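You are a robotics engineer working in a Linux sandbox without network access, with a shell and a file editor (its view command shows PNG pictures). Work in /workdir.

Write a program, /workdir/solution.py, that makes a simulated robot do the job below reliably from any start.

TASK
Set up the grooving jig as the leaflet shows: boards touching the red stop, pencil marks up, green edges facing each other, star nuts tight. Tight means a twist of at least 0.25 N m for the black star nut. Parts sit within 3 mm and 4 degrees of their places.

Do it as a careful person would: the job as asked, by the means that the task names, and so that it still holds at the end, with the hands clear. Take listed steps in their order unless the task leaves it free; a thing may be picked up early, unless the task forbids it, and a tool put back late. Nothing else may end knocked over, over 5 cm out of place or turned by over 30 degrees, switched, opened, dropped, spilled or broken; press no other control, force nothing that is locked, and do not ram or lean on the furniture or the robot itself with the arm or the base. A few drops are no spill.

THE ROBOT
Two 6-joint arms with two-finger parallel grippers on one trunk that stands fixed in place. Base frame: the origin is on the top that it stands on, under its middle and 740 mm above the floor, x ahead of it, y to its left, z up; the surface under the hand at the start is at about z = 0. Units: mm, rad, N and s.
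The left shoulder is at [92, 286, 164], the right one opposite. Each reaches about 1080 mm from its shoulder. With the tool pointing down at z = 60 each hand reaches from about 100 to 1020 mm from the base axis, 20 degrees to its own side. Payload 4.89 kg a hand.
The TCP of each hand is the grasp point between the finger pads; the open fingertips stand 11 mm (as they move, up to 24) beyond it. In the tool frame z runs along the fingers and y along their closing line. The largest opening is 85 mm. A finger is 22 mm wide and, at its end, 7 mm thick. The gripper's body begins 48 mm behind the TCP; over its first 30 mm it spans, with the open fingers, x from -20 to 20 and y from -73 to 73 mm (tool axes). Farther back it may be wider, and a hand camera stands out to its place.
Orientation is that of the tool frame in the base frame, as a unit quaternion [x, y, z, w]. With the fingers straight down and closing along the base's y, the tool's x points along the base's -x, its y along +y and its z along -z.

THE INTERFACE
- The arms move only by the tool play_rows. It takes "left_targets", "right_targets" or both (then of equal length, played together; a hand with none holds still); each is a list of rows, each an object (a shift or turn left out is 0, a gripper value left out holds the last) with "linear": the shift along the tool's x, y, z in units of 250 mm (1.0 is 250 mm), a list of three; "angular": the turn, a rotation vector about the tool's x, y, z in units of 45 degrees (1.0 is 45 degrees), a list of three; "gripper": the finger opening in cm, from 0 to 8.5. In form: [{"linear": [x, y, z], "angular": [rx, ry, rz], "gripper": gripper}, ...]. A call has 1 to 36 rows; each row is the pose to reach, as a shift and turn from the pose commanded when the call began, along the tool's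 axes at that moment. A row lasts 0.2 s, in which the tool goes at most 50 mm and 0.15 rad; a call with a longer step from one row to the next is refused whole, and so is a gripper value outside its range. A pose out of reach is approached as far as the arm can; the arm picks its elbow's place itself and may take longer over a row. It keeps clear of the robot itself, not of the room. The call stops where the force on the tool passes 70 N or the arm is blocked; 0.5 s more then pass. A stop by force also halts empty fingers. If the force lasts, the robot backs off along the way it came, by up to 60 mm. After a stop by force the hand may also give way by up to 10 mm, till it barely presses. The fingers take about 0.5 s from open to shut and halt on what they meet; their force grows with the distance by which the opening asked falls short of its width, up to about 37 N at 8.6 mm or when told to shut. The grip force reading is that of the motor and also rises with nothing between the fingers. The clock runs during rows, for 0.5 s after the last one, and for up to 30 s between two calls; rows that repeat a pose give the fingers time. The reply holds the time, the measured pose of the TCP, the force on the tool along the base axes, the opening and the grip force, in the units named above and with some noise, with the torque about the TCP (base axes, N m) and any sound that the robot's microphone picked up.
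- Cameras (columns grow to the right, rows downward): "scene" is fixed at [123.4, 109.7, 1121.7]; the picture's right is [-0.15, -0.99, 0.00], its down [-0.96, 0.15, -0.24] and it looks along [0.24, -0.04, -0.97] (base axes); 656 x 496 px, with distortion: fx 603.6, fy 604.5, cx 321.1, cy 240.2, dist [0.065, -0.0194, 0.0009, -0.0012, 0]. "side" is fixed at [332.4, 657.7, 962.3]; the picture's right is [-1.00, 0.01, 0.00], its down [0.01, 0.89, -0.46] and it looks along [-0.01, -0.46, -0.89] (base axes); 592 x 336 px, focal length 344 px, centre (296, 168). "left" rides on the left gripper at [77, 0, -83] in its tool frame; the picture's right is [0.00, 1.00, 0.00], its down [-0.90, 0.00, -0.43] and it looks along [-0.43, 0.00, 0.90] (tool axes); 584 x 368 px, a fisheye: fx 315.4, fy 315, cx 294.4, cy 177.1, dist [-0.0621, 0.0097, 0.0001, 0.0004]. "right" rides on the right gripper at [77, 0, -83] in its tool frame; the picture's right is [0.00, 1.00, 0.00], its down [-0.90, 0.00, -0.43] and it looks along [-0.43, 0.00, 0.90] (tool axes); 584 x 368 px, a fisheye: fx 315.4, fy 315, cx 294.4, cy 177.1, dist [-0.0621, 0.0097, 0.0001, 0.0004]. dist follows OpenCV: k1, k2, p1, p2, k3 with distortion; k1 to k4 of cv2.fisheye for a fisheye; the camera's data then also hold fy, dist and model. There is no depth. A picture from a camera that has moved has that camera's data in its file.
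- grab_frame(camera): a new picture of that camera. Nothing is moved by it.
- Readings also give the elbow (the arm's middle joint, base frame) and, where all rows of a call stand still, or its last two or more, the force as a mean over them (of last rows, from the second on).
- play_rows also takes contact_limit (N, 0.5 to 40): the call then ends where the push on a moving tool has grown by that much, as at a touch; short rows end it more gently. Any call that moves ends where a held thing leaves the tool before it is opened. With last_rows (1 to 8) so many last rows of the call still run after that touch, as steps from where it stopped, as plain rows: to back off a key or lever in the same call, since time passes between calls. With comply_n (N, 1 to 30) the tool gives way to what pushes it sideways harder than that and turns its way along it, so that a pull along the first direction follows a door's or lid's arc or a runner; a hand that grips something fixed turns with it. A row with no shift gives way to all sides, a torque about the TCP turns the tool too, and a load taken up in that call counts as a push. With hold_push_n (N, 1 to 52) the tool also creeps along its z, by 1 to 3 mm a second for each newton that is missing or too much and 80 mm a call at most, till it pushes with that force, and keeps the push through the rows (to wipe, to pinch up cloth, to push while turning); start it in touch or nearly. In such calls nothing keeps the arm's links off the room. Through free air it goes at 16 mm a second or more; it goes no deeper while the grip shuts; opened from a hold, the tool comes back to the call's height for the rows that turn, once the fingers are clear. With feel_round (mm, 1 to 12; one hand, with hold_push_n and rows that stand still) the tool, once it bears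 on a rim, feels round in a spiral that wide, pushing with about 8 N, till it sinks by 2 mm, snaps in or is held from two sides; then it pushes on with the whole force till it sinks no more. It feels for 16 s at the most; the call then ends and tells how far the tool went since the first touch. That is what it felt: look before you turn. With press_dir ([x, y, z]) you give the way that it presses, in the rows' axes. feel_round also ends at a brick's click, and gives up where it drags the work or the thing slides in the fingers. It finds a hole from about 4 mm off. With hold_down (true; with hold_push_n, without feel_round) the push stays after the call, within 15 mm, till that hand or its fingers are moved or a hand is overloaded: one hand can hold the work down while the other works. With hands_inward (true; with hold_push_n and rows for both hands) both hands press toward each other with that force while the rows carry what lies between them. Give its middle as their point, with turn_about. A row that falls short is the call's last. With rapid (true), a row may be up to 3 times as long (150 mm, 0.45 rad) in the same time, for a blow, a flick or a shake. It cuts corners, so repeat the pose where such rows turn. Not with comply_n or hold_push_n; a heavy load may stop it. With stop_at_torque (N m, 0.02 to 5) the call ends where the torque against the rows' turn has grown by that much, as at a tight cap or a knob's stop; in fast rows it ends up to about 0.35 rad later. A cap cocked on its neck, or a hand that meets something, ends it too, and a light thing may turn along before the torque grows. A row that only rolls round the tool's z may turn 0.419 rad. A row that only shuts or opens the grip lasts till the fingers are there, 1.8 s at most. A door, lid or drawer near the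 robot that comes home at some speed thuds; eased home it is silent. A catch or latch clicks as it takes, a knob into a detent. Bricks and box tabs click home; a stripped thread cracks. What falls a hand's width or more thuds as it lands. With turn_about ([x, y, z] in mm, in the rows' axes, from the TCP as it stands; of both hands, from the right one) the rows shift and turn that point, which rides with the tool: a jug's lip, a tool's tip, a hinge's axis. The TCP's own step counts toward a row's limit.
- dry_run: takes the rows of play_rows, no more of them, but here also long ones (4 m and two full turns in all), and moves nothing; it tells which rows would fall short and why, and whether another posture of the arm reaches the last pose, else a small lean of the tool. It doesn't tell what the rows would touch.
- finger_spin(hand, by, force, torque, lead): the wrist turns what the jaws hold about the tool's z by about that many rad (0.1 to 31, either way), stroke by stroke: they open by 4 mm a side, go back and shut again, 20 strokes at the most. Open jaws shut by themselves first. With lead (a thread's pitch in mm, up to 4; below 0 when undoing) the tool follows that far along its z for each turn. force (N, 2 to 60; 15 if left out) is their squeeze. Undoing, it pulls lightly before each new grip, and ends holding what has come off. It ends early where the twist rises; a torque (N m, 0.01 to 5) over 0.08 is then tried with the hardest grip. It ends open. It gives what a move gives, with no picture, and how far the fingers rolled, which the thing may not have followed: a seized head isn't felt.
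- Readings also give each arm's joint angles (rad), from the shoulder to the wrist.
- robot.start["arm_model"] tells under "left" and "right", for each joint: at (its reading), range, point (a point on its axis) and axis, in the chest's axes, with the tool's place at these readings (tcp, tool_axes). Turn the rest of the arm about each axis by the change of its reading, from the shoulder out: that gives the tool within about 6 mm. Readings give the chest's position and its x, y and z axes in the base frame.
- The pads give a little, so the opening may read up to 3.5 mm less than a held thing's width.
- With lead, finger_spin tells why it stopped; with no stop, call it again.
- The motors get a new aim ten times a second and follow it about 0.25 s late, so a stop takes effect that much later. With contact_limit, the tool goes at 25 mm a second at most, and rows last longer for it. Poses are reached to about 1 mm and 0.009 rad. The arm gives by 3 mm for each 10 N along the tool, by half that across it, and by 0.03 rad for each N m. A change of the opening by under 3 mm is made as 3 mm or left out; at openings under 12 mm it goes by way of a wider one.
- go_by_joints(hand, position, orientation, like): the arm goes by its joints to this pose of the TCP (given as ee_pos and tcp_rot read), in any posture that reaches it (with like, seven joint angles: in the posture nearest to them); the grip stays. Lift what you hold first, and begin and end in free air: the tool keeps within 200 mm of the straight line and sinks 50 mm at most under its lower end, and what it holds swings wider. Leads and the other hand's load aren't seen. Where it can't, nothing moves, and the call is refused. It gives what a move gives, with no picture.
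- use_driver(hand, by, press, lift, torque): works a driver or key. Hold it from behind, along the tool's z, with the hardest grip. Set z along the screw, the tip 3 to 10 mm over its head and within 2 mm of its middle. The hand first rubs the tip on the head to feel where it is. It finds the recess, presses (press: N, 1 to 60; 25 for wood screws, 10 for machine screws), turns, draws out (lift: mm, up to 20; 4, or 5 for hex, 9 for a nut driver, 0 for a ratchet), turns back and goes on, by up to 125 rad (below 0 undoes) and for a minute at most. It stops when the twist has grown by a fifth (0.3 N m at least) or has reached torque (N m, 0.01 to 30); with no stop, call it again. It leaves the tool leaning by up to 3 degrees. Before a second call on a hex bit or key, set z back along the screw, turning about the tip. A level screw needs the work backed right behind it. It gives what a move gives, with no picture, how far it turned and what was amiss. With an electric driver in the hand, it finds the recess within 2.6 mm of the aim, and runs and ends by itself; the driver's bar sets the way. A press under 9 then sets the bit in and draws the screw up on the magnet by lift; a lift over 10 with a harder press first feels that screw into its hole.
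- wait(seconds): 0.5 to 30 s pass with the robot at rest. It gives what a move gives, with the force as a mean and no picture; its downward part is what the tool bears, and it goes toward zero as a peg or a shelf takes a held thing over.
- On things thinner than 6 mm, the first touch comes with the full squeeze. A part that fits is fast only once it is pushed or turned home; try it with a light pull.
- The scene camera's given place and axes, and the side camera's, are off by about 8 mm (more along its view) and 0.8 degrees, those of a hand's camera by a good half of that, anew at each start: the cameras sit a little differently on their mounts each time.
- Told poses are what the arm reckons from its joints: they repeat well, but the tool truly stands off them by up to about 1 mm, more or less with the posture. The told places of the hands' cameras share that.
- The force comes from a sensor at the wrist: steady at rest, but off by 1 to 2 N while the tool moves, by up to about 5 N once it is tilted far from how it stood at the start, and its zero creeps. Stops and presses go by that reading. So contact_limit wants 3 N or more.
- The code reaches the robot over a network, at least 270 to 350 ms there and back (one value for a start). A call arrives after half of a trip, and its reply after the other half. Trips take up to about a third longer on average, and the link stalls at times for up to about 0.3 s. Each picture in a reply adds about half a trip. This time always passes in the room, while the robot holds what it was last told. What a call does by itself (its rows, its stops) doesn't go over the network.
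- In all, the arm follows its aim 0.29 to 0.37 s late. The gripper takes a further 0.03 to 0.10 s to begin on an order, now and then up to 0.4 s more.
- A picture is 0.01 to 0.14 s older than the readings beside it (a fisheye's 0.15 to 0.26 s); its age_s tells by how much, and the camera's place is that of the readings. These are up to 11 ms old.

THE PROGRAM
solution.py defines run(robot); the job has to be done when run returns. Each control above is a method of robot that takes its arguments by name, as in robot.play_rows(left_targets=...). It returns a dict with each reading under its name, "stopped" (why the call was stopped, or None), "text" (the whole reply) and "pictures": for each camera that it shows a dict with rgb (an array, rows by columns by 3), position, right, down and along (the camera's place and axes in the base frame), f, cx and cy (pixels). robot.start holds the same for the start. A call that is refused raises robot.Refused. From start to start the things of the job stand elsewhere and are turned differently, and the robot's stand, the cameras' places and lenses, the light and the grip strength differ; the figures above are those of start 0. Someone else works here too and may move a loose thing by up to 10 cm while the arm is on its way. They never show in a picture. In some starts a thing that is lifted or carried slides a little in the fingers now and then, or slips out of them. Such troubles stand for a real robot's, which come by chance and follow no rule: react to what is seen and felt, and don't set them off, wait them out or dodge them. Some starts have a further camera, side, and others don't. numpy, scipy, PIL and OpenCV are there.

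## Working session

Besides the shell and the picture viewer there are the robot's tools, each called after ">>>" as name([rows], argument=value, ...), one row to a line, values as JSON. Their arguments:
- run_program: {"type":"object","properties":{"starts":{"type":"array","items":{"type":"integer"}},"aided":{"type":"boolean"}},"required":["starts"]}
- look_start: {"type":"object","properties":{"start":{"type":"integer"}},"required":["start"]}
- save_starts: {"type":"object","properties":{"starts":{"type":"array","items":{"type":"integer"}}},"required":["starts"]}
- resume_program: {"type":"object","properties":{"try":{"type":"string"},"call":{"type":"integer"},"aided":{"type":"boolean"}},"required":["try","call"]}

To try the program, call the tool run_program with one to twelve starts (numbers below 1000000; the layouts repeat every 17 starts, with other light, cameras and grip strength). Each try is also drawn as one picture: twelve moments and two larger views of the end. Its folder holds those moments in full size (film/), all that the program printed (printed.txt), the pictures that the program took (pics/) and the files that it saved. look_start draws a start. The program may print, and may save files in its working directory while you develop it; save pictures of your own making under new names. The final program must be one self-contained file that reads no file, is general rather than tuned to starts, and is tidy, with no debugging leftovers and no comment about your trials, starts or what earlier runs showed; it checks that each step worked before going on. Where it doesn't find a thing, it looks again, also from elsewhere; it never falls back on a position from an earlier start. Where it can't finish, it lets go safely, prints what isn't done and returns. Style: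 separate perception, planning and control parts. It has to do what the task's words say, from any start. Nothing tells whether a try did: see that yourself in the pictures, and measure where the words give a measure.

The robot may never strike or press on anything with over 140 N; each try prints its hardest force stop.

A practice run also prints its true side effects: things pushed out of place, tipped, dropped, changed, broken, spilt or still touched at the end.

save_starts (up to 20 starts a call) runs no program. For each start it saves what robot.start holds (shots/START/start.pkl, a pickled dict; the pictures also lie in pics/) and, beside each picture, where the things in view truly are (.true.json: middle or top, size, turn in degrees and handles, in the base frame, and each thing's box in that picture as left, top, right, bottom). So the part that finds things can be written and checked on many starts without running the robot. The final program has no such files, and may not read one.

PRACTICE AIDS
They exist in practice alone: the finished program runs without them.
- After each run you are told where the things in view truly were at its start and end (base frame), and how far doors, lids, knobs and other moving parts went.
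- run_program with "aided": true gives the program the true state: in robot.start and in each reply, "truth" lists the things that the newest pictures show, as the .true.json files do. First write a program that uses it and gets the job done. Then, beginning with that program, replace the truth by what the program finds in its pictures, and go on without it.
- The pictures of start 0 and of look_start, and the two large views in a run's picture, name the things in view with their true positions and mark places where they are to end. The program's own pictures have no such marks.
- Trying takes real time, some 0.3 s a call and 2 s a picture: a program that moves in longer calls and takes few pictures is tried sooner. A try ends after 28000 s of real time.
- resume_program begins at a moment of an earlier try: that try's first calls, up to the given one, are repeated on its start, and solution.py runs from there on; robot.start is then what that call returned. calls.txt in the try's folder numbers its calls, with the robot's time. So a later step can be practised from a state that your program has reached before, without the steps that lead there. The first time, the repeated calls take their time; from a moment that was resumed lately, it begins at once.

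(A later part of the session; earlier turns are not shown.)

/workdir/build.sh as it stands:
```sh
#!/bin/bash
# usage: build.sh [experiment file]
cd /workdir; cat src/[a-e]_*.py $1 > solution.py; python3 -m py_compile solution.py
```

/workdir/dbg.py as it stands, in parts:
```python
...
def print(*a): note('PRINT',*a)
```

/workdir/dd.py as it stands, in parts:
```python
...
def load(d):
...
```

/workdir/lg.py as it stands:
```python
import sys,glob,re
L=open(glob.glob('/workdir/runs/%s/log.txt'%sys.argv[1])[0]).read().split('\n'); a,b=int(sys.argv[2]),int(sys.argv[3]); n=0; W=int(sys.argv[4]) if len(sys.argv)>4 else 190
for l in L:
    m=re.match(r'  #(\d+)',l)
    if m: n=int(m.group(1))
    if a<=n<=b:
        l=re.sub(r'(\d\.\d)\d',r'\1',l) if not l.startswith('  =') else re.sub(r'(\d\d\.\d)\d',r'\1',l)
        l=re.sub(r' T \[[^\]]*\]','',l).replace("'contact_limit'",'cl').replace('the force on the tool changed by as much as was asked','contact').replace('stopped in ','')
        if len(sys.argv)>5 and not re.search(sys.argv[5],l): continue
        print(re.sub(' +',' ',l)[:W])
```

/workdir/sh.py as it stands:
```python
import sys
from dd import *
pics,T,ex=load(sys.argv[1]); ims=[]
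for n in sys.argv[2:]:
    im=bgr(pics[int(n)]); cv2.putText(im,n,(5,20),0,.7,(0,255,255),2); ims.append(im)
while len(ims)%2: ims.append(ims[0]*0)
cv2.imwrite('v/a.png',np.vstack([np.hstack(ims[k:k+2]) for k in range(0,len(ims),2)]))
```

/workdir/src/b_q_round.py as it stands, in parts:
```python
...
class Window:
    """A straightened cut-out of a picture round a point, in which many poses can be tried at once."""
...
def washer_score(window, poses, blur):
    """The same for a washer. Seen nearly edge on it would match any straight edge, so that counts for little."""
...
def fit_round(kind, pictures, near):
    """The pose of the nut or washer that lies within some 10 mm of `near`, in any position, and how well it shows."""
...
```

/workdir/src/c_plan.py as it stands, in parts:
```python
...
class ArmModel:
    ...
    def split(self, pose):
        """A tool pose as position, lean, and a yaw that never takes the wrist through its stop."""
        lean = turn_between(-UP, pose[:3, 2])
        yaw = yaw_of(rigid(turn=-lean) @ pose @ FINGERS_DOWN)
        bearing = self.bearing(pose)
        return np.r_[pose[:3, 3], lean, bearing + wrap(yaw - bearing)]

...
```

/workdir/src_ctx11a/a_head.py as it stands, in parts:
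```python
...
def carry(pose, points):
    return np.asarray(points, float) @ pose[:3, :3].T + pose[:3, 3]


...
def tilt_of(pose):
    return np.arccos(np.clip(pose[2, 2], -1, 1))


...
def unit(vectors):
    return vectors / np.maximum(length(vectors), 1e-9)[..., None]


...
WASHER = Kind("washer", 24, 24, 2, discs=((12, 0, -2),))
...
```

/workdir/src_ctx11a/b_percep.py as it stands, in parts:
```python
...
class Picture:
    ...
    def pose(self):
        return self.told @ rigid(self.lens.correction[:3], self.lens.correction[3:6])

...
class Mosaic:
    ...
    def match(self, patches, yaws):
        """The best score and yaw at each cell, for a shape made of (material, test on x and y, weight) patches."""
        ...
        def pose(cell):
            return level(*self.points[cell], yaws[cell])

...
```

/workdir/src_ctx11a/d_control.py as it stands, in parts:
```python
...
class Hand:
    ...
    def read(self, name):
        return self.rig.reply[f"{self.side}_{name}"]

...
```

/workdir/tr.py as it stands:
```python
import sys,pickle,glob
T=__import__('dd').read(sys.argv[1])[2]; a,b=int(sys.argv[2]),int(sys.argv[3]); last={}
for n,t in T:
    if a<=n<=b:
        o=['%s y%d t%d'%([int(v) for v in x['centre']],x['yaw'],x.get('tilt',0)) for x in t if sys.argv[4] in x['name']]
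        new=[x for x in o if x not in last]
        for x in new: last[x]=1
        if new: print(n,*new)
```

```bash
cd /workdir && python3 lg.py 036_start133 294 345 200 | grep -v "find_flat\|fit_jig" | cut -c1-200 | head -120; python3 tr.py 036_start133 290 480 washer
```

```text
 #294 t588.2 l 2r <206.8 194.8 81.9 y180.0 t180.0> F [-0.6 -0.6 -0.8] gap 22.4 41.4 
 #295 t590.0 l 5r {cl: 4.0} <207.1 194.6 78.1 y-180.0 t179.8> F [-0.5 0.1 0.6] gap 22.4 40.6 STOP row 5 (left hand): contact; the commanded pose now lies on the row's line, as far along as th
PRINT INJECTED hang
 #296 t591.3 l 2r <207.1 194.6 78.1 y-180.0 t179.8> F [-0.8 0.2 0.2] gap 28.3 0.1 
 #297 t593.2 l 5r <206.2 195.2 151.7 y-180.0 t179.8> F [-0.9 0.2 -0.3] gap 28.3 0.1 
> see_on_stud slot:washer[63. 71.]
 #298 t594.6 l 2r <208.9 192.4 128.4 y-180.0 t179.8> F [-0.2 -0.3 0.1] gap 85.2 0.0 
 #299 look left pic102 <208.9 192.4 128.4 y-180.0 t179.8>
 #300 t598.8 l 14r <209.6 191.3 127.1 y-89.6 t179.8> F [-1.2 -0.3 -1.3] gap 85.2 0.1 
 #301 look left pic103 <209.6 191.3 127.1 y-89.6 t179.8>
 = refit_round washer, (pic102, pic103), <208.5 192.1 50.1 y89.9 t0.00>, ndarray, (2, 2, 8, 0.10, 0.10, 0.10) -> (<207.1 194.3 54.5 y89.9 t1.78>, 0.51) 0.2s
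! Setback in see_on_stud it does not sit on its stud
PRINT washer 1: it does not sit on its stud
> recover 
 #302 t601.0 l 2r <209.7 191.5 129.0 y-89.8 t179.8> F [-1.1 -0.8 0.1] gap 85.2 0.0 
 #303 t605.3 l 17r <259.2 420.7 370.4 y-179.9 t154.3> F [ 0.1 -0.6 1.3] gap 85.2 0.1 
 #304 look left pic104 <259.2 420.7 370.4 y-179.9 t154.3>
 #305 t608.7 l 10r <339.1 89.6 368.7 y179.9 t154.7> F [0.6 0.2 1.1] gap 85.2 0.1 
 #306 look left pic105 <339.1 89.6 368.7 y179.9 t154.7>
 #307 t611.7 l 8r <470.3 300.3 369.4 y-179.9 t154.5> F [ 0.1 -0.7 1.9] gap 85.2 0.1 
 #308 look left pic106 <470.3 300.3 369.4 y-179.9 t154.5>
 #309 t615.7 l 13r <299.6 720.0 398.7 y-134.2 t179.6> F [-0.4 -0.3 -0.3] gap 85.2 0.1 
 #310 t618.8 r 11r <260.4 -419.6 370.5 y-179.8 t154.7> F [ 0.6 0.3 -1.4] gap 84.8 0.0 
 #311 look right pic107 <260.4 -419.6 370.5 y-179.8 t154.7>
 #312 t622.2 r 10r <340.9 -89.7 369.9 y-179.8 t154.7> F [ 0.5 0.2 -0.8] gap 84.8 0.1 
 #313 look right pic108 <340.9 -89.7 369.9 y-179.8 t154.7>
 #314 t625.2 r 8r <469.5 -300.5 370.4 y179.8 t154.5> F [ 0.7 0.1 -0.9] gap 84.8 0.0 
 #315 look right pic109 <469.5 -300.5 370.4 y179.8 t154.5>
 = fit_lying hardware board, (pic105, pic106, pic108, pic109), <444.0 130.5 9.00 y-90.0 t0.00> -> (<443.3 131.7 9.00 y-89.9 t0.00>, 0.99) 0.1s
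 = fit_lying hardware board, (pic104, pic105, pic106, pic107, pic108, pic109), <360.0 127.5 9.00 y-90.0 t0.00> -> (<358.3 148.3 18.3 y-89.9 t0.94>, 0.53) 1.8s
 = fit_lying hardware board, (pic104, pic105, pic106, pic107, pic108, pic109), <198.0 139.5 9.00 y-90.0 t0.00> -> (<200.5 148.6 17.9 y-90.2 t0.93>, 0.44) 1.8s
 = find_round star nut, (pic104, pic105, pic106, pic107, pic108, pic109), 10, 18 -> ((<517.6 -153.1 24.0 y-26.3 t1.24>, 1.10), (<361.5 -289.3 23.7 y87.8 t1.20>, 1.13), (<498.7 174.6 23.7 y91.1 t2.50>,
 = find_round washer, (pic104, pic105, pic106, pic107, pic108, pic109), 10, 19 -> ((<443.3 109.5 19.4 y75.7 t2.14>, 0.80), (<443.3 65.5 19.5 y169.1 t1.56>, 1.00), (<443.2 197.7 19.0 y88.3 t0.79>, 0.80
STOCK board(443 132 9 y-90 t0) r nut(362 -289 24 y88 t1) r nut(518 -153 24 y-26 t1) r nut(499 175 24 y91 t3) r nut(443 246 34 y-89 t3) asher(443 65 20 y169 t2) asher(443 110 19 y76 t2) asher(443 198 1
> examine washer<207.0 194.6 53.6 y-46.3 t32.2>
 #316 t646.0 r 13r <298.4 -720.0 401.9 y133.8 t179.5> F [ 0.7 0.3 -0.1] gap 84.8 0.1 
 #317 t651.1 l 19r <209.7 195.1 130.6 y-148.3 t179.5> F [-0.5 -0.3 0.1] gap 85.2 0.1 
 #318 look left pic110 <209.7 195.1 130.6 y-148.3 t179.5>
 #319 t655.3 l 14r <207.0 194.6 133.3 y-58.5 t179.8> F [-1.1 -0.1 0.3] gap 85.2 0.1 
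 #320 look left pic111 <207.0 194.6 133.3 y-58.5 t179.8>
 = measure_lying washer, (pic110, pic111), <207.0 194.6 53.6 y-46.3 t32.2> -> None 0.2s
! Setback in examine the washer is not where it was
PRINT washer 1: the washer is not where it was
> recover 
 #321 t661.2 l 21r <207.2 194.8 210.2 y153.1 t179.6> F [-0.8 -0.5 -0.4] gap 85.2 0.0 
 #322 look left pic112 <207.2 194.8 210.2 y153.1 t179.6>
 #323 t664.0 l 7r <207.2 194.7 210.1 y-117.0 t179.8> F [-0.7 -1.3 -0.3] gap 85.2 0.2 
 #324 look left pic113 <207.2 194.7 210.1 y-117.0 t179.8>
 #325 t667.5 l 11r <207.7 194.5 209.8 y63.0 t179.8> F [-1. -0.6 0.5] gap 85.2 0.1 
 #326 look left pic114 <207.7 194.5 209.8 y63.0 t179.8>
 #327 t673.0 l 20r <400.5 539.5 369.3 y179.8 t154.4> F [-0.3 -0.8 1.3] gap 85.2 0.1 
 #328 look left pic115 <400.5 539.5 369.3 y179.8 t154.4>
 #329 t676.1 l 9r <281.2 259.6 372.0 y-179.8 t154.4> F [-0.4 0.2 1.5] gap 85.2 0.0 
 #330 look left pic116 <281.2 259.6 372.0 y-179.8 t154.4>
 #331 t679.3 l 9r <480.6 59.4 370.5 y-179.8 t154.3> F [-0.1 -0.4 1.4] gap 85.2 0.0 
 #332 look left pic117 <480.6 59.4 370.5 y-179.8 t154.3>
 #333 t684.4 l 18r <299.7 721.0 396.2 y-134.1 t179.5> F [-1.7 0.4 -0.8] gap 85.2 0.1 
 #334 t687.5 r 11r <399.7 -539.9 369.9 y-179.7 t154.8> F [ 0.9 0.1 -0.6] gap 84.8 0.1 
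 #335 look right pic118 <399.7 -539.9 369.9 y-179.7 t154.8>
 #336 t690.7 r 9r <279.3 -260.1 369.7 y-179.7 t154.8> F [ 1.2 -0.2 -0.8] gap 84.8 0.0 
 #337 look right pic119 <279.3 -260.1 369.7 y-179.7 t154.8>
 #338 t693.9 r 9r <479.0 -59.5 369.7 y-179.7 t154.8> F [ 0.3 0.6 -0.7] gap 84.8 0.1 
 #339 look right pic120 <479.0 -59.5 369.7 y-179.7 t154.8>
 = fit_lying hardware board, (pic112, pic113, pic114, pic115, pic116, pic117, pic118, pic120), <444.0 133.5 9.00 y-90.0 t0.00> -> (<443.4 131.8 9.00 y-89.9 t0.00>, 0.98) 0.1s
 = fit_lying hardware board, (pic112, pic113, pic114, pic115, pic116, pic117, pic118, pic119, pic120), <198.0 139.5 9.00 y-90.0 t0.00> -> (<200.2 148.8 17.9 y-90.1 t0.41>, 0.47) 2.6s
 = fit_lying hardware board, (pic112, pic113, pic114, pic115, pic116, pic117, pic118, pic119, pic120), <360.0 130.5 9.00 y-90.0 t0.00> -> (<358.6 148.5 18.0 y-90.0 t0.28>, 0.40) 2.7s
 = find_round star nut, (pic112, pic113, pic114, pic115, pic116, pic117, pic118, pic119, pic120), 10, 18 -> ((<360.7 -289.0 24.0 y148.6 t2.41>, 1.12), (<518.1 -152.7 23.5 y33.1 t0.93>, 1.13), (<498.6 
 = find_round washer, (pic112, pic113, pic114, pic115, pic116, pic117, pic118, pic119, pic120), 10, 19 -> ((<443.7 66.0 19.1 y42.5 t3.03>, 0.67), (<443.9 109.9 18.6 y173.8 t3.43>, 0.67), (<444.4 197.7
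 = find_round washer, (pic112, pic113, pic114, pic115, pic116, pic117, pic118, pic119, pic120), 10, 3 -> ((<633.4 164.5 17.5 y112.4 t5.18>, 0.88), (<443.7 66.0 19.1 y155.7 t3.22>, 0.66), (<368.0 -281.
 = find_round washer, (pic112, pic113, pic114, pic115, pic116, pic117, pic118, pic119, pic120), 10, 35 -> ((<621.0 158.0 48.9 y-125.6 t20.2>, 0.94), (<443.6 66.0 19.1 y94.4 t3.32>, 0.67), (<443.8 109.
 = find_round washer, (pic112, pic113, pic114, pic115, pic116, pic117, pic118, pic119, pic120), 10, 47 -> ((<615.7 155.1 62.1 y177.9 t21.9>, 0.95), (<205.8 194.8 54.9 y-75.4 t43.5>, 0.99), (<723.6 -14
STOCK board(443 132 9 y-90 t0) r nut(518 -153 24 y33 t1) r nut(361 -289 24 y149 t2) r nut(444 246 34 y-90 t5) r nut(499 175 24 y152 t1) asher(444 110 19 y174 t3) asher(444 66 19 y43 t3) asher(444 198 
> examine washer<443.8 54.7 59.2 y91.5 t2.7>
 #340 t727.0 r 9r <444.0 54.0 138.5 y152.8 t179.8> F [ 0.8 -0.2 0.5] gap 84.8 0.1 
 #341 look right pic121 <444.0 54.0 138.5 y152.8 t179.8>
 #342 t729.8 r 7r <444.1 53.7 137.8 y-117.0 t180.0> F [ 0.7 -0.1 0.2] gap 84.8 0.0 
 #343 look right pic122 <444.1 53.7 137.8 y-117.0 t180.0>
 = measure_lying washer, (pic121, pic122), <443.8 54.7 59.2 y91.5 t2.77> -> None 0.2s
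! Setback in examine the washer is not where it was
PRINT washer 1: the washer is not where it was
> recover 
 #344 t733.4 r 10r <443.6 55.2 210.8 y-175.6 t179.7> F [ 0.8 0.3 -0.2] gap 84.8 0.0 
 #345 look right pic123 <443.6 55.2 210.8 y-175.6 t179.7>
290 [444, 199, 18] y-90 t0 [208, 193, 60] y-66 t0 [444, 111, 18] y-90 t0 [444, 67, 18] y-90 t0
292 [207, 193, 59] y-66 t0
293 [207, 193, 60] y-66 t0
294 [206, 195, 60] y-66 t0
295 [207, 195, 56] y-66 t0
296 [207, 194, 54] y-72 t40
368 [444, 110, 18] y-86 t1
369 [444, 110, 93] y-86 t1
371 [208, 191, 77] y-115 t1
373 [205, 197, 56] y-67 t10 [208, 192, 60] y-115 t1
376 [202, 206, 47] y-73 t0 [201, 194, 56] y-114 t1
377 [202, 195, 56] y-114 t3
378 [201, 195, 69] y-114 t3
379 [207, 193, 77] y-114 t3
381 [208, 193, 60] y-114 t3
385 [207, 193, 60] y-114 t3
387 [206, 193, 61] y-114 t3
388 [207, 193, 56] y-114 t3
389 [208, 192, 52] y-113 t4
391 [209, 192, 49] y-114 t7
392 [208, 192, 48] y-114 t7
407 [444, 67, 92] y-90 t0
409 [351, 192, 77] y-69 t0
410 [351, 192, 77] y-70 t0
411 [351, 192, 59] y-70 t0
412 [351, 192, 59] y-69 t0
413 [350, 192, 60] y-69 t0
415 [349, 194, 60] y-69 t0
416 [349, 194, 56] y-69 t0
417 [352, 192, 47] y-65 t0
454 [444, 198, 18] y-90 t1
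455 [443, 198, 92] y-90 t1
457 [209, 68, 76] y-94 t2
458 [209, 68, 77] y-94 t2
459 [209, 67, 58] y-94 t1
461 [208, 67, 58] y-94 t2
463 [206, 65, 59] y-94 t2
464 [205, 65, 57] y-94 t2
465 [205, 65, 54] y-87 t37
```

```bash
cd /workdir && ./build.sh && python3 sh.py 036_start133 102 103 110 111 && cat > t_hang3.py <<'E'
import glob,re,pickle,numpy as np,dd,solution as S
# all close looks at washers with truth
out=[]
for d in sorted(glob.glob('runs/036*')):
    L=open(d+'/log.txt').read().split('\n'); n=0; want=[]
    for l in L:
        m=re.match(r'  #(\d+)',l)
        if m: n=int(m.group(1))
        m=re.match(r'  = measure_lying washer, \((.*?)\), <(\S+) (\S+) (\S+) y(\S+) t(\S+)> -> (.*) \S+s$',l) or re.match(r'  = refit_round washer, \((.*?)\), <(\S+) (\S+) (\S+) y(\S+) t(\S+)>, ndarray, \(2, 2, 8.*-> (.*) \S+s$',l)
        if m: want.append((n,[int(k[3:]) for k in m.group(1).split(', ')],np.array(m.groups()[1:4],float),m.group(7),'lying' in l))
    P,T,ex=dd.load(d)
    for n,ks,g,res,ly in want:
        tr=[t for c,tt in T if n-3<c<=n for t in tt if 'washer' in t['name']]
        t=min(tr,key=lambda t:np.linalg.norm(np.array(t['centre'])-g)) if tr else None
        if t and (t['tilt']>8 and t['tilt']<172 or 'None' in res):
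            print(d[5:],n,ks,'lying' if ly else 'stud',g,'|',t['centre'],t['tilt'],'|',res)
            if np.linalg.norm(np.array(t['centre'])-g)<12: out.append((d[5:],ks,g,np.array(t['centre'],float),t['tilt']))
pickle.dump(out,open('v/hang.pkl','wb'))
E
python3 t_hang3.py
```

```text
036_start127 366 [126, 127] stud [208.61  -7.47  50.09] | [204.0, -8.0, 54.0] 37 | (<205.33 -8.08 52.89 y90.05 t3.78>, 0.76)
036_start127 390 [137, 138] lying [203.74  -8.46  55.77] | [204.0, -8.0, 54.0] 37 | <203.05 -7.29 54.42 y91.59 t36.69>
036_start127 455 [163, 164] lying [433.25 -74.89  15.71] | [434.0, -75.0, 14.0] 22 | <434.11 -75.66 16.13 y15.09 t24.15>
036_start133 301 [102, 103] stud [208.59 192.13  50.19] | [207.0, 194.0, 54.0] 40 | (<207.11 194.32 54.59 y89.93 t1.78>, 0.51)
036_start133 320 [110, 111] lying [207.09 194.66  53.61] | [207.0, 194.0, 54.0] 40 | None
036_start133 343 [121, 122] lying [443.8   54.72  59.27] | [444.0, 67.0, 18.0] 0 | None
036_start133 470 [169, 170] stud [208.45  67.03  50.19] | [205.0, 65.0, 54.0] 37 | (<205.71 65.10 53.85 y89.96 t4.25>, 0.77)
036_start133 495 [180, 181] lying [204.5   64.34  55.94] | [205.0, 65.0, 54.0] 37 | <204.54 64.30 55.60 y-166.14 t35.25>
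036_start133 526 [191, 192] lying [ 370.77 -273.83   -5.76] | [209.0, 68.0, 47.0] 0 | None
036_start136 283 [101, 102] stud [258.75 142.59  50.32] | [257.0, 138.0, 54.0] 37 | (<257.32 139.00 53.66 y90.09 t3.38>, 0.73)
036_start136 308 [112, 113] lying [256.35 137.82  55.93] | [257.0, 138.0, 54.0] 37 | <256.51 138.03 56.16 y-164.60 t37.90>
036_start136 358 [130, 131] stud [401.35 142.7   50.32] | [404.0, 141.0, 54.0] 37 | (<403.43 142.00 54.44 y90.04 t1.39>, 0.24)
036_start136 379 [139, 140] lying [404.61 141.29  55.26] | [404.0, 141.0, 54.0] 37 | <404.55 141.43 55.32 y174.44 t36.69>
036_start136 423 [155, 156] stud [258.85  17.49  50.32] | [255.0, 19.0, 54.0] 40 | (<256.68 19.47 52.33 y90.07 t4.62>, 0.61)
036_start136 447 [166, 167] lying [254.97  19.87  54.59] | [255.0, 19.0, 54.0] 40 | <254.74 20.05 55.02 y-177.10 t40.27>
036_start138 292 [100, 101] stud [258.46  42.94  50.21] | [257.0, 44.0, 54.0] 37 | (<257.00 45.10 53.07 y90.03 t3.03>, 0.45)
036_start138 317 [111, 112] lying [256.11  45.11  54.53] | [257.0, 44.0, 54.0] 37 | <256.36 44.97 54.70 y125.16 t37.19>
036_start138 373 [131, 132] stud [401.06  43.07  50.21] | [398.0, 41.0, 54.0] 37 | (<397.97 42.16 53.74 y90.08 t2.83>, 0.84)
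036_start138 393 [140, 141] lying [397.03  41.49  55.25] | [398.0, 41.0, 54.0] 37 | <397.53 40.22 55.14 y134.61 t36.36>
036_start138 444 [159, 160] stud [258.58 -82.16  50.21] | [255.0, -81.0, 54.0] 37 | (<255.91 -81.07 53.28 y90.05 t9.06>, 0.65)
036_start138 469 [170, 171] lying [254.72 -80.87  54.73] | [255.0, -81.0, 54.0] 37 | <255.02 -80.79 54.35 y30.57 t32.76>
036_start142 333 [117, 118] stud [400.07 -56.73  50.24] | [402.0, -54.0, 54.0] 37 | (<400.21 -56.22 53.14 y90.24 t4.98>, 0.27)
036_start142 358 [128, 129] lying [402.28 -53.76  55.19] | [402.0, -54.0, 54.0] 37 | <402.61 -53.50 54.83 y140.37 t36.98>
036_start142 406 [146, 147] stud [ 257.93 -182.35   50.24] | [255.0, -183.0, 54.0] 40 | (<254.84 -182.57 53.21 y90.19 t1.96>, 0.79)
036_start142 427 [155, 156] lying [ 253.64 -182.59   54.69] | [255.0, -183.0, 54.0] 40 | <253.78 -182.35 54.75 y77.00 t39.22>
036_start142 455 [168, 169] lying [ 253.6  -182.49   53.78] | [255.0, -183.0, 54.0] 40 | <253.37 -182.38 54.77 y151.79 t39.69>
036_start161 366 [131, 132] stud [208.88  -7.51  50.06] | [205.0, -9.0, 54.0] 41 | (<205.88 -8.53 53.39 y90.04 t2.03>, 0.69)
036_start161 388 [140, 141] lying [204.4   -9.28  55.83] | [205.0, -9.0, 54.0] 41 | <204.84 -8.85 54.96 y60.87 t40.03>
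036_start161 543 [199, 200] stud [351.48  -7.46  50.06] | [353.0, -10.0, 54.0] 37 | (<353.47 -9.47 52.72 y90.02 t6.65>, 0.57)
036_start161 568 [210, 211] lying [354.06 -10.91  55.  ] | [353.0, -10.0, 54.0] 37 | <354.07 -10.97 55.89 y165.05 t37.99>
```

View /workdir/v/a.png

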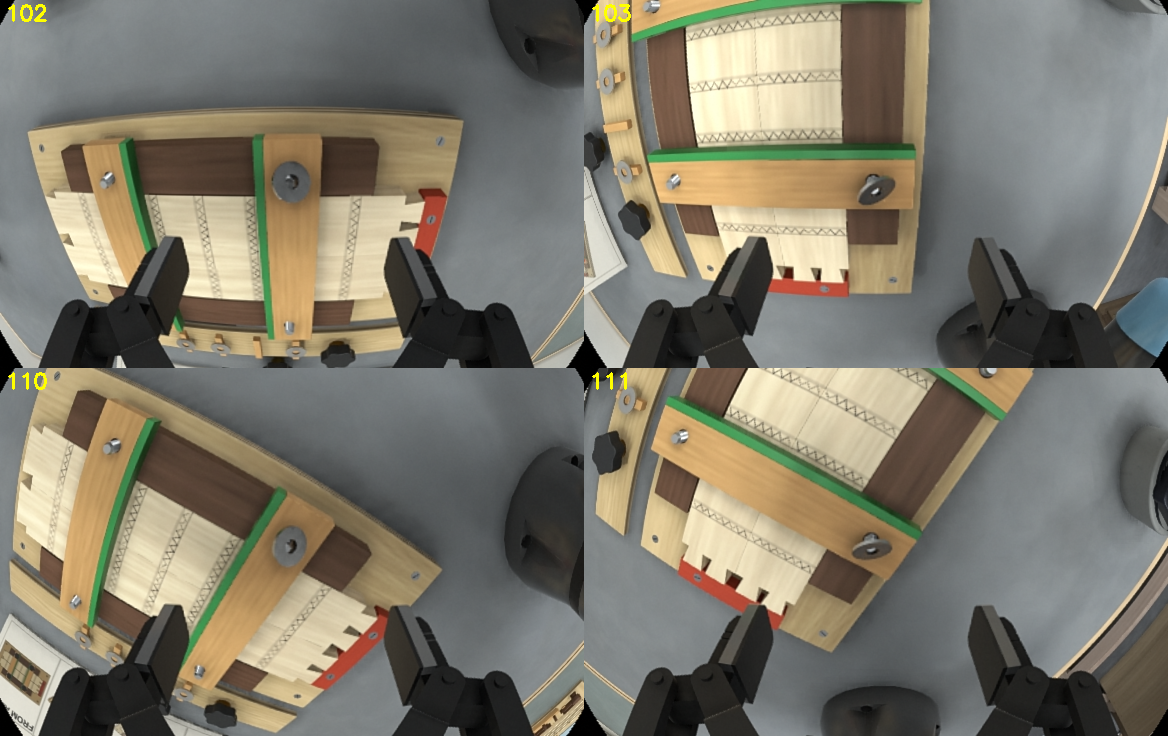

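```bash
cd /workdir && cat > t_hang4.py <<'E'
import pickle,itertools,numpy as np,dd,solution as S
for run,rows in itertools.groupby(pickle.load(open('v/hang.pkl','rb')),key=lambda x:x[0]):
    P,T,ex=dd.load(run)
    for _,ks,g,c,t in rows:
        pics=[P[k] for k in ks]; pose,sc=S.fit_round(S.WASHER,pics,g-(0,0,1))
        per=[S.washer_score(S.Window(p,pose[:3,3],48),pose[None],0.2)[0] for p in pics]
        print(run,ks,'err',S.carry(pose,S.WASHER.middle)-c,'t %.0f/%d'%(np.degrees(S.tilt_of(pose)),t),'%.2f'%sc,np.array(per),'cos',np.array([S.unit(p.eye-pose[:3,3])@pose[:3,2] for p in pics]))
E
python3 t_hang4.py; for a in "036_start127 390 400" "036_start161 388 400" "036_start142 427 432"; do python3 lg.py $a 190 | grep -v "fit_jig\|look"; python3 tr.py $a washer; echo; done
```

```text
036_start127 [126, 127] err [ 0.31 -0.4   1.09] t 37/37 1.16 [1.22 1.09] cos [0.96 0.81]
036_start127 [137, 138] err [-0.31  0.78 -0.36] t 36/37 0.96 [1.18 0.8 ] cos [0.87 0.52]
036_start127 [163, 164] err [ 0.05 -0.16  0.98] t 24/22 1.10 [1.15 1.1 ] cos [0.91 0.97]
036_start133 [102, 103] err [ 0.79  0.15 -1.95] t 30/40 0.79 [1.13 0.47] cos [0.95 0.62]
036_start133 [110, 111] err [-0.45  0.43 -0.05] t 40/40 0.67 [1.07 0.3 ] cos [0.76 0.41]
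036_start133 [169, 170] err [-0.05 -0.3   1.13] t 36/37 1.19 [1.24 1.12] cos [0.94 0.86]
036_start133 [180, 181] err [-0.05 -0.22  0.73] t 36/37 1.09 [1.27 0.95] cos [0.98 0.7 ]
036_start136 [101, 102] err [-0.4   0.33  1.15] t 37/37 1.15 [1.18 1.1 ] cos [0.95 0.82]
036_start136 [112, 113] err [-0.16  0.56  1.37] t 36/37 1.12 [1.05 1.24] cos [0.71 0.98]
036_start136 [130, 131] err [0.07 0.51 0.48] t 36/37 0.68 [0.53 0.86] cos [0.46 0.68]
036_start136 [139, 140] err [-0.    0.64  0.6 ] t 37/37 0.76 [0.57 0.99] cos [0.5  0.83]
036_start136 [155, 156] err [ 0.46  0.6  -0.  ] t 38/40 0.97 [1.14 0.81] cos [0.95 0.58]
036_start136 [166, 167] err [0.3  0.81 0.31] t 41/40 0.69 [0.81 0.61] cos [0.82 0.42]
036_start138 [100, 101] err [-0.43  0.76 -0.39] t 36/37 0.87 [1.09 0.67] cos [0.8  0.44]
036_start138 [111, 112] err [-0.2   0.68 -0.35] t 38/37 1.10 [1.19 1.06] cos [0.98 0.65]
036_start138 [131, 132] err [-0.5   0.73  0.47] t 36/37 1.20 [1.18 1.2 ] cos [0.87 0.93]
036_start138 [140, 141] err [ 0.02 -0.52  0.46] t 36/37 1.15 [1.26 1.08] cos [0.97 0.82]
036_start138 [159, 160] err [ 0.34 -0.05  0.06] t 36/37 0.97 [1.21 0.72] cos [0.96 0.59]
036_start138 [170, 171] err [ 0.24 -0.1   0.18] t 36/37 0.87 [1.03 0.74] cos [0.87 0.5 ]
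036_start142 [117, 118] err [-0.05 -0.19  0.28] t 36/37 0.70 [0.7  0.74] cos [0.52 0.57]
036_start142 [128, 129] err [ 0.42 -0.03  0.02] t 37/37 0.79 [1.03 0.61] cos [0.74 0.46]
036_start142 [146, 147] err [-0.69  0.55 -0.23] t 40/40 1.17 [1.25 1.08] cos [0.92 0.82]
036_start142 [155, 156] err [-0.57  0.63 -0.05] t 40/40 1.10 [1.24 1.01] cos [0.96 0.7 ]
036_start142 [168, 169] err [-1.    0.69  0.04] t 40/40 0.86 [1.14 0.63] cos [0.84 0.45]
036_start161 [131, 132] err [ 0.12 -0.08  0.89] t 39/41 1.10 [1.06 1.13] cos [0.89 0.88]
036_start161 [140, 141] err [0.45 0.33 0.52] t 40/41 0.76 [1.08 0.49] cos [0.76 0.42]
036_start161 [199, 200] err [ 0.61 -0.45  0.18] t 36/37 0.94 [0.75 1.14] cos [0.59 0.95]
036_start161 [210, 211] err [ 0.73 -0.45  1.03] t 38/37 1.02 [0.89 1.19] cos [0.71 0.97]
 = measure_lying washer, (pic137, pic138), <203.7 -8.46 55.7 y113.1 t35.5> -> <203.0 -7.29 54.4 y91.5 t36.6> 0.2s
> take Grip(right washer<203.0 -7.2 54.4 y91.5 t36.6> hold<0.6 -5.5 20.6 y-83.8 t143.3> o42)
 #391 t862.0 r 7r <195.4 -7.9 148.8 y6.5 t179.7> F [ 1.1 -0.3 -0.7] gap 42.8 0.1 
 = refit_round washer, (pic139), <203.0 -7.29 54.4 y91.5 t36.6>, ndarray, (2, 2, 0.50, 0.01, 0.01, 0.01) -> (<203.0 -7.79 54.5 y91.5 t36.6>, 0.82) 0.1s
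 = measure_again washer, pic139, <203.0 -7.29 54.4 y91.5 t36.6> -> <203.0 -7.79 54.5 y91.5 t36.6> 0.1s
 #393 t864.4 r 4r <195.5 -8.4 103.0 y6.5 t179.7> F [ 1. 0. -0.8] gap 42.4 0.0 
 = refit_round washer, (pic140), <203.0 -7.79 54.5 y91.5 t36.6>, ndarray, (2, 2, 0.50, 0.01, 0.01, 0.01) -> (<203.1 -7.95 54.5 y91.5 t36.4>, 0.69) 0.1s
 = measure_again washer, pic140, <203.0 -7.79 54.5 y91.5 t36.6> -> <203.1 -7.95 54.5 y91.5 t36.4> 0.1s
 #395 t867.7 r 9r {cl: 4.0} <195.6 -8.3 74.9 y6.5 t179.5> F [ 0.3 -0.4 -0.8] gap 42.4 0.1 
 #396 t869.2 r 2r <195.6 -8.4 74.9 y6.5 t179.5> F [ 0.8 -0.2 -0.4] gap 24.1 34.9 
 #397 t871.1 r 5r <195.2 -8.8 148.7 y6.5 t179.6> F [ 0.9 -0.4 -0.9] gap 24.1 35.2 
 = refit_round washer, (pic141), <202.7 -8.47 128.3 y91.5 t36.4>, ndarray, (1.50, 0.40, 2.50, 0.15, 0.02, 0.15) -> (<202.5 -8.51 128.4 y91.5 t36.5>, 0.52) 0.1s
! Setback in take the washer has slipped
PRINT washer 1: the washer has slipped
> recover 
> set_down right, <284.0 224.0 6.5 y38.9 t0.0>
 #399 t875.4 r 13r <289.4 220.0 97.0 y-44.9 t143.1> F [ 1.2 -0.5 -1.7] gap 24.1 34.6 
 = refit_round washer, (pic142), <284.9 224.0 76.1 y38.7 t0.13>, ndarray, (1.50, 0.40, 2.50, 0.15, 0.02, 0.15) -> (<284.9 223.9 77.1 y38.7 t0.38>, 0.45) 0.1s
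390 [204, -8, 54] y9 t37 [434, -61, 18] y-90 t0 [435, -105, 18] y-90 t0 [435, -149, 18] y-90 t0
396 [204, -7, 54] y7 t37
397 [204, -8, 128] y7 t37
399 [285, 224, 75] y-45 t2

 = measure_lying washer, (pic140, pic141), <204.4 -9.28 55.8 y132.4 t40.3> -> <204.8 -8.85 54.9 y60.8 t40.0> 0.2s
> take Grip(right washer<204.8 -8.8 54.9 y60.8 t40.0> hold<1.8 -1.2 21.2 y-33.0 t151.9> o42)
 #389 t849.1 l 32r <298.8 721.1 397.4 y-134.2 t179.8> F [ 1. 1.5 -0.1] gap 85.3 0.1 
 #390 t857.8 r 36r <191.5 -12.8 146.8 y20.7 t167.8> F [ 0.4 -0.6 -0.6] gap 41.6 0.0 
 #391 t858.9 r 1r <191.7 -13.1 146.9 y20.6 t167.9> F [ 0.3 -0.7 -0.5] gap 41.6 0.0 
 = refit_round washer, (pic142), <204.8 -8.85 54.9 y60.8 t40.0>, ndarray, (2, 2, 0.50, 0.01, 0.01, 0.01) -> (<205.0 -8.96 55.0 y60.9 t40.1>, 0.87) 0.1s
 = measure_again washer, pic142, <204.8 -8.85 54.9 y60.8 t40.0> -> <205.0 -8.96 55.0 y60.9 t40.1> 0.1s
 #393 t861.1 r 4r <194.1 -13.3 101.5 y20.5 t167.6> F [ 0.3 -0.3 0.2] gap 41.6 0.0 
 = refit_round washer, (pic143), <205.0 -8.96 55.0 y60.9 t40.1>, ndarray, (2, 2, 0.50, 0.01, 0.01, 0.01) -> (<204.9 -9.05 55.0 y60.9 t40.2>, 0.81) 0.1s
 = measure_again washer, pic143, <205.0 -8.96 55.0 y60.9 t40.1> -> <204.9 -9.05 55.0 y60.9 t40.2> 0.1s
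 #395 t864.3 r 9r {cl: 4.0} <194.0 -13.3 73.2 y20.6 t167.6> F [-0.1 -0.1 0.2] gap 41.6 0.0 
 #396 t866.6 r 2r <194.0 -13.3 73.1 y20.6 t167.6> F [ 0.3 -0.4 0.3] gap 22.4 21.2 
 #397 t868.5 r 5r <193.7 -13.7 147.1 y20.5 t167.6> F [ 0.1 -0.2 -0.4] gap 22.4 21.4 
 = refit_round washer, (pic144), <204.6 -9.47 129.0 y60.8 t40.2>, ndarray, (1.50, 0.40, 2.50, 0.15, 0.02, 0.15) -> (<204.1 -9.67 129.2 y60.3 t39.3>, 0.47) 0.1s
! Setback in take the washer has slipped
PRINT washer 1: the washer has slipped
> recover 
> set_down right, <284.0 224.0 6.5 y-102.1 t0.0>
 #399 t876.0 r 27r <282.9 222.3 97.0 y-135.2 t152.4> F [ 0.9 -0.7 -0.1] gap 22.4 21.2 
 = refit_round washer, (pic145), <284.8 223.9 75.6 y-102.3 t0.31>, ndarray, (1.50, 0.40, 2.50, 0.15, 0.02, 0.15) -> (<284.8 224.0 75.9 y-102.3 t0.21>, 0.54) 0.1s
388 [205, -9, 54] y-8 t41 [435, -61, 18] y-88 t0 [436, -105, 18] y-88 t0 [437, -149, 18] y-88 t0
396 [205, -9, 55] y-7 t41
397 [205, -10, 129] y-7 t41
399 [284, 224, 75] y-156 t6
400 [284, 224, 75] y-156 t5

 = measure_lying washer, (pic155, pic156), <253.6 -182.5 54.6 y56.0 t39.7> -> <253.7 -182.3 54.7 y77.0 t39.2> 0.2s
> take Grip(right washer<253.7 -182.3 54.7 y77.0 t39.2> hold<2.1 -6.1 20.4 y-70.6 t140.7> o42)
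 #428 t931.4 r 13r <245.6 -182.1 149.0 y2.2 t179.8> F [ 0.7 -0.6 -0.5] gap 42.2 0.2 
 = refit_round washer, (pic157), <253.7 -182.3 54.7 y77.0 t39.2>, ndarray, (2, 2, 0.50, 0.01, 0.01, 0.01) -> (<253.7 -182.4 54.7 y77.0 t39.3>, 0.64) 0.1s
 = measure_again washer, pic157, <253.7 -182.3 54.7 y77.0 t39.2> -> <253.7 -182.4 54.7 y77.0 t39.3> 0.1s
 #430 t933.7 r 4r <245.9 -182.5 102.6 y2.2 t179.8> F [ 0.9 -0.9 -0.2] gap 42.2 0.1 
 = refit_round washer, (pic158), <253.7 -182.4 54.7 y77.0 t39.3>, ndarray, (2, 2, 0.50, 0.01, 0.01, 0.01) -> (<253.5 -182.6 54.7 y77.1 t39.4>, 0.45) 0.1s
 = measure_again washer, pic158, <253.7 -182.4 54.7 y77.0 t39.3> -> None 0.1s
! Setback in take the washer is not where it was
PRINT washer 3: the washer is not where it was
> recover 
 #432 t936.1 r 4r <245.9 -182.8 129.8 y2.2 t180.0> F [ 1.1 -0.9 -0.7] gap 42.2 0.0 
427 [258, -58, 47] y-112 t0 [401, -58, 47] y-137 t0 [495, -142, 18] y-90 t0 [255, -183, 54] y-103 t40
```

```bash
cd /workdir && for a in "036_start161 464 475" "036_start161 588 601" "036_start161 624 633" "036_start161 655 664" "036_start127 420 432" "036_start127 573 584"; do python3 lg.py $a 170 | grep -v "fit_jig\|look\|refit_round\|measure_again\|find_\|fit_lying\|STOCK\|Setback\|recover"; python3 tr.py $a washer | cut -c1-150; echo; done
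```

```text
 #465 t1044.7 l 14r <284.1 223.7 86.1 y-112.4 t179.8> F [ 0.3 2.3 -0.9] gap 85.3 0.0 
 = measure_lying washer, (pic170, pic171), <284.0 224.0 6.50 y-102.1 t0.00> -> <283.8 224.7 2.72 y-103.6 t0.00> 0.2s
> take Grip(left washer<283.8 224.7 2.7 y-103.6 t0.0> hold<6.8 -0.0 26.7 y180.0 t140.0> o30)
 #467 t1052.2 l 29r <281.8 217.9 103.9 y75.7 t139.9> F [1.7 0.7 1. ] gap 29.5 0.0 
 #469 t1054.5 l 4r <282.8 218.6 57.5 y76.2 t139.9> F [2. 1.7 1.7] gap 29.5 0.0 
 #471 t1059.7 l 19r {cl: 4.0} <282.6 218.7 25.6 y76.2 t139.7> F [1.6 1.2 2.9] gap 29.5 0.0 STOP row 19 (left hand): contact; the commanded pose now lies on the row's line
 #472 t1060.9 l 2r <282.7 218.6 25.5 y76.2 t139.8> F [1.1 1.7 5.7] gap 29.5 0.1 
 #473 t1062.8 l 2r <282.5 218.0 25.9 y76.2 t139.6> F [ 0.7 3.2 10.2] gap 22.8 20.0 
 #474 t1063.9 l 5r <281.8 218.4 61.4 y76.2 t139.9> F [1.7 1.5 1.1] gap 18.1 0.1 STOP row 3 (left hand): the held thing left the tool; the commanded pose is now the measur
PRINT washer 1: row 3 (left hand): the held thing left the tool; the commanded pose is now the measured one
 #475 t1065.8 l 5r <281.5 218.7 129.7 y76.2 t139.8> F [1.7 1.5 1.1] gap 18.1 0.1 
464 [283, 225, 1] y-158 t0 [538, 158, 1] y-68 t0 [435, -105, 18] y-90 t0 [435, -149, 18] y-90 t0
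473 [284, 224, 1] y-159 t0
474 [284, 224, 1] y-162 t0

< see_on_stud 0.8
> examine washer<284.3 224.4 3.0 y177.4 t1.0>
 #589 t1307.7 r 8r <284.5 224.5 81.2 y-49.6 t180.0> F [ 0.3 0.3 -0.1] gap 85.3 0.0 
 #591 t1310.0 r 5r <284.7 224.3 81.3 y-94.3 t179.8> F [0. 0.8 0.2] gap 85.3 0.1 
 = measure_lying washer, (pic219, pic220), <284.3 224.4 3.01 y177.4 t1.06> -> <284.2 225.0 1.43 y-81.3 t0.00> 0.2s
> take Grip(right washer<284.2 225.0 1.4 y-81.3 t0.0> hold<6.8 0.0 26.7 y180.0 t140.0> o30)
 #593 t1318.2 r 30r <285.3 217.8 102.0 y98.6 t140.2> F [ 1. 1.2 -0.8] gap 30.0 0.0 
 #595 t1320.4 r 4r <285.6 218.4 55.9 y98.6 t140.2> F [ 1.7 1.7 -0.6] gap 30.0 0.1 
 #597 t1325.6 r 19r {cl: 4.0} <285.8 218.2 25.3 y98.6 t140.2> F [ 1.6 1.7 -0.2] gap 30.0 0.1 STOP row 19 (right hand): contact; the commanded pose now lies on the row's l
 #598 t1326.8 r 2r <285.9 218.2 25.3 y98.7 t140.1> F [1.1 2.1 1.8] gap 30.0 0.0 
 #599 t1328.7 r 2r <286.1 218.0 25.9 y98.9 t139.7> F [0.4 1.8 4.8] gap 22.4 20.2 
 #600 t1329.9 r 5r <285.6 218.0 59.8 y98.7 t139.8> F [ 1.3 1.7 -1.8] gap 17.6 0.1 STOP row 3 (right hand): the held thing left the tool; the commanded pose is now the mea
PRINT washer 3: row 3 (right hand): the held thing left the tool; the commanded pose is now the measured one
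 #601 t1331.7 r 5r <285.7 217.9 130.7 y98.7 t139.9> F [ 1.4 1.7 -1.4] gap 17.6 0.0 
588 [284, 224, 1] y-162 t0 [538, 158, 1] y-68 t0 [208, -8, 47] y-114 t0 [351, -7, 47] y-157 t0
599 [285, 224, 1] y-160 t0
600 [282, 224, 1] y-157 t0

 = measure_lying washer, (pic232, pic233), <282.5 224.6 1.88 y-52.3 t1.64> -> <282.3 224.7 3.03 y-165.2 t0.00> 0.2s
> take Grip(left washer<282.3 224.7 3.0 y-165.2 t0.0> hold<3.4 5.9 26.7 y-120.0 t140.0> o30)
 #625 t1398.0 l 30r <280.8 217.7 104.2 y74.6 t140.0> F [2.1 1.1 1.3] gap 30.0 0.0 
 #627 t1400.2 l 4r <281.1 219.0 58.0 y74.6 t140.0> F [1.4 0.7 1.5] gap 30.0 0.1 
 #629 t1405.4 l 19r {cl: 4.0} <281.0 218.3 25.5 y74.7 t140.1> F [1.3 0.8 2.4] gap 30.0 0.3 STOP row 19 (left hand): contact; the commanded pose now lies on the row's line
 #630 t1406.7 l 2r <281.0 218.3 25.4 y74.7 t140.0> F [0.8 1.5 5.4] gap 30.0 0.1 
 #631 t1408.6 l 2r <281.2 217.4 25.9 y74.7 t139.8> F [ 0.7 2.2 10.5] gap 22.8 19.5 
 #632 t1409.7 l 5r <280.4 218.4 61.3 y74.7 t140.0> F [1.3 1.3 1.5] gap 18.1 0.1 STOP row 3 (left hand): the held thing left the tool; the commanded pose is now the measur
PRINT washer 3: row 3 (left hand): the held thing left the tool; the commanded pose is now the measured one
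 #633 t1411.6 l 5r <280.0 218.3 130.2 y74.7 t140.0> F [0.8 0.8 1.7] gap 18.1 0.0 
624 [282, 224, 1] y-157 t0 [538, 158, 1] y-68 t0 [208, -8, 47] y-114 t0 [351, -7, 47] y-157 t0
631 [283, 224, 1] y-162 t0
632 [287, 224, 1] y-166 t0

 #656 t1474.0 r 4r <287.7 217.2 56.0 y90.1 t140.0> F [ 1.6 1.8 -0.6] gap 30.0 0.1 
 #658 t1479.3 r 19r {cl: 4.0} <288.4 217.6 25.0 y89.6 t139.6> F [ 1.4 1.9 -0.2] gap 30.0 0.0 STOP row 19 (right hand): contact; the commanded pose now lies on the row's l
 #659 t1480.6 r 2r <288.4 217.6 24.9 y89.7 t139.7> F [0.7 2.1 1.6] gap 30.0 0.1 
 #660 t1482.7 r 2r <288.3 217.5 25.4 y89.8 t139.7> F [0.7 1.9 3.6] gap 22.4 19.6 
 #661 t1484.5 r 5r <287.8 217.6 98.1 y89.7 t139.8> F [ 1.2 1.7 -1.6] gap 22.4 20.3 
< take right
> line_up right, <-62.5 71.3 35.0 y30.0 t0.0>, 7, 0.4
 #663 t1488.0 r 11r <213.4 -140.3 99.9 y119.5 t133.7> F [ 1.3 2.6 -1.3] gap 18.1 0.6 STOP row 11 (right hand): the held thing left the tool; the commanded pose is now the
PRINT washer 3: row 11 (right hand): the held thing left the tool; the commanded pose is now the measured one
 #664 t1489.7 r 4r <213.1 -140.2 130.4 y119.4 t133.9> F [ 1. 3. -2.] gap 18.1 0.0 
655 [287, 224, 1] y-166 t0 [538, 158, 1] y-68 t0 [208, -8, 47] y-114 t0 [351, -7, 47] y-157 t0
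660 [288, 224, 1] y-165 t0
661 [287, 224, 73] y-165 t1
663 [216, -118, 47] y-148 t0

> examine washer<433.9 -60.4 19.9 y-117.7 t0.2>
 #421 t937.8 r 9r <435.1 -60.5 99.5 y-175.5 t179.8> F [ 1. 0.4 -0.4] gap 85.2 0.1 
 #423 t942.0 r 14r <434.5 -60.3 98.4 y-85.2 t179.6> F [ 0.7 -0.2 -0.6] gap 85.2 0.0 
 = measure_lying washer, (pic150, pic151), <433.9 -60.4 19.9 y-117.7 t0.26> -> <434.1 -60.4 19.9 y25.4 t0.00> 0.3s
> take Grip(right washer<434.1 -60.4 19.9 y25.4 t0.0> hold<0.0 0.0 19.2 y180.0 t180.0> o42)
 #425 t946.0 r 11r <434.2 -60.3 113.7 y-154.4 t179.7> F [ 0.8 -0.5 -0.9] gap 42.0 0.1 
 #427 t948.3 r 4r <433.9 -60.2 67.5 y-154.3 t179.7> F [ 0.6 0. -0.2] gap 42.0 0.1 
 #429 t951.7 r 9r {cl: 4.0} <433.7 -60.3 39.4 y-154.9 t179.6> F [1. 0. 0.] gap 42.0 0.0 
 #430 t953.8 r 2r <433.8 -60.2 39.5 y-154.9 t179.6> F [ 1. -0.3 0.2] gap 22.4 37.2 
 #431 t955.8 r 5r <434.0 -60.8 113.5 y-154.9 t179.7> F [ 0.9 -0.1 -1. ] gap 13.7 0.1 STOP row 5 (right hand): the held thing left the tool; the commanded pose is now the 
PRINT washer 1: row 5 (right hand): the held thing left the tool; the commanded pose is now the measured one
 #432 t957.1 r 2r <433.8 -60.8 130.4 y-154.9 t179.7> F [ 0.4 0. -0.9] gap 13.7 0.0 
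420 [285, 224, 1] y-45 t0 [434, -61, 18] y-90 t0 [435, -105, 18] y-90 t0 [435, -149, 18] y-90 t0
430 [435, -60, 18] y-86 t2
431 [434, -75, 14] y-66 t22

 = measure_lying washer, (pic208, pic209), <283.5 223.1 4.30 y-41.4 t1.01> -> <283.9 223.2 2.99 y45.6 t0.00> 0.2s
> take Grip(left washer<283.9 223.2 2.9 y45.6 t0.0> hold<6.8 -0.0 26.7 y180.0 t140.0> o30)
 #574 t1272.2 l 10r <289.1 227.5 104.3 y-134.5 t140.1> F [3.4 5.4 2.2] gap 29.6 0.1 
 #576 t1274.5 l 4r <288.2 227.7 58.1 y-134.5 t140.1> F [3.4 5.2 2.8] gap 29.6 0.1 
 #578 t1279.7 l 19r {cl: 4.0} <289.2 227.5 25.2 y-134.2 t139.7> F [2.7 5.5 3.4] gap 29.6 0.1 STOP row 19 (left hand): contact; the commanded pose now lies on the row's li
 #579 t1281.0 l 2r <289.2 227.6 25.1 y-134.1 t139.7> F [2. 5.2 6.4] gap 29.6 0.0 
 #580 t1282.6 l 2r <289.6 228.0 25.4 y-134.3 t139.6> F [3.4 5.1 6.5] gap 22.0 17.2 
 #581 t1284.5 l 5r <288.3 227.4 97.8 y-134.3 t139.5> F [3.1 6.2 1.7] gap 22.0 18.2 
< take left
> slip_over_studs left, <-62.5 -71.3 35.0 y-60.0 t0.0>
> line_up left, <-62.5 -71.3 35.0 y-60.0 t0.0>, 7.0, 0.4
 #583 t1287.9 l 11r <362.1 -122.7 96.9 y-149.9 t134.4> F [3. 6. 3.4] gap 16.4 0.0 STOP row 10 (left hand): the held thing left the tool; the commanded pose is now the mea
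 TEXT heard: thud
PRINT washer 4: row 10 (left hand): the held thing left the tool; the commanded pose is now the measured one
 #584 t1289.7 l 4r <361.9 -122.7 129.7 y-149.9 t134.4> F [3. 6. 2.5] gap 16.4 0.1 
573 [283, 223, 1] y-42 t0 [208, -8, 47] y-22 t0 [351, -8, 47] y170 t0 [208, -132, 47] y-96 t0
580 [282, 221, 1] y-26 t1
581 [280, 220, 74] y-26 t1
582 [280, 220, 73] y-26 t1
583 [348, -69, 35] y59 t0
```

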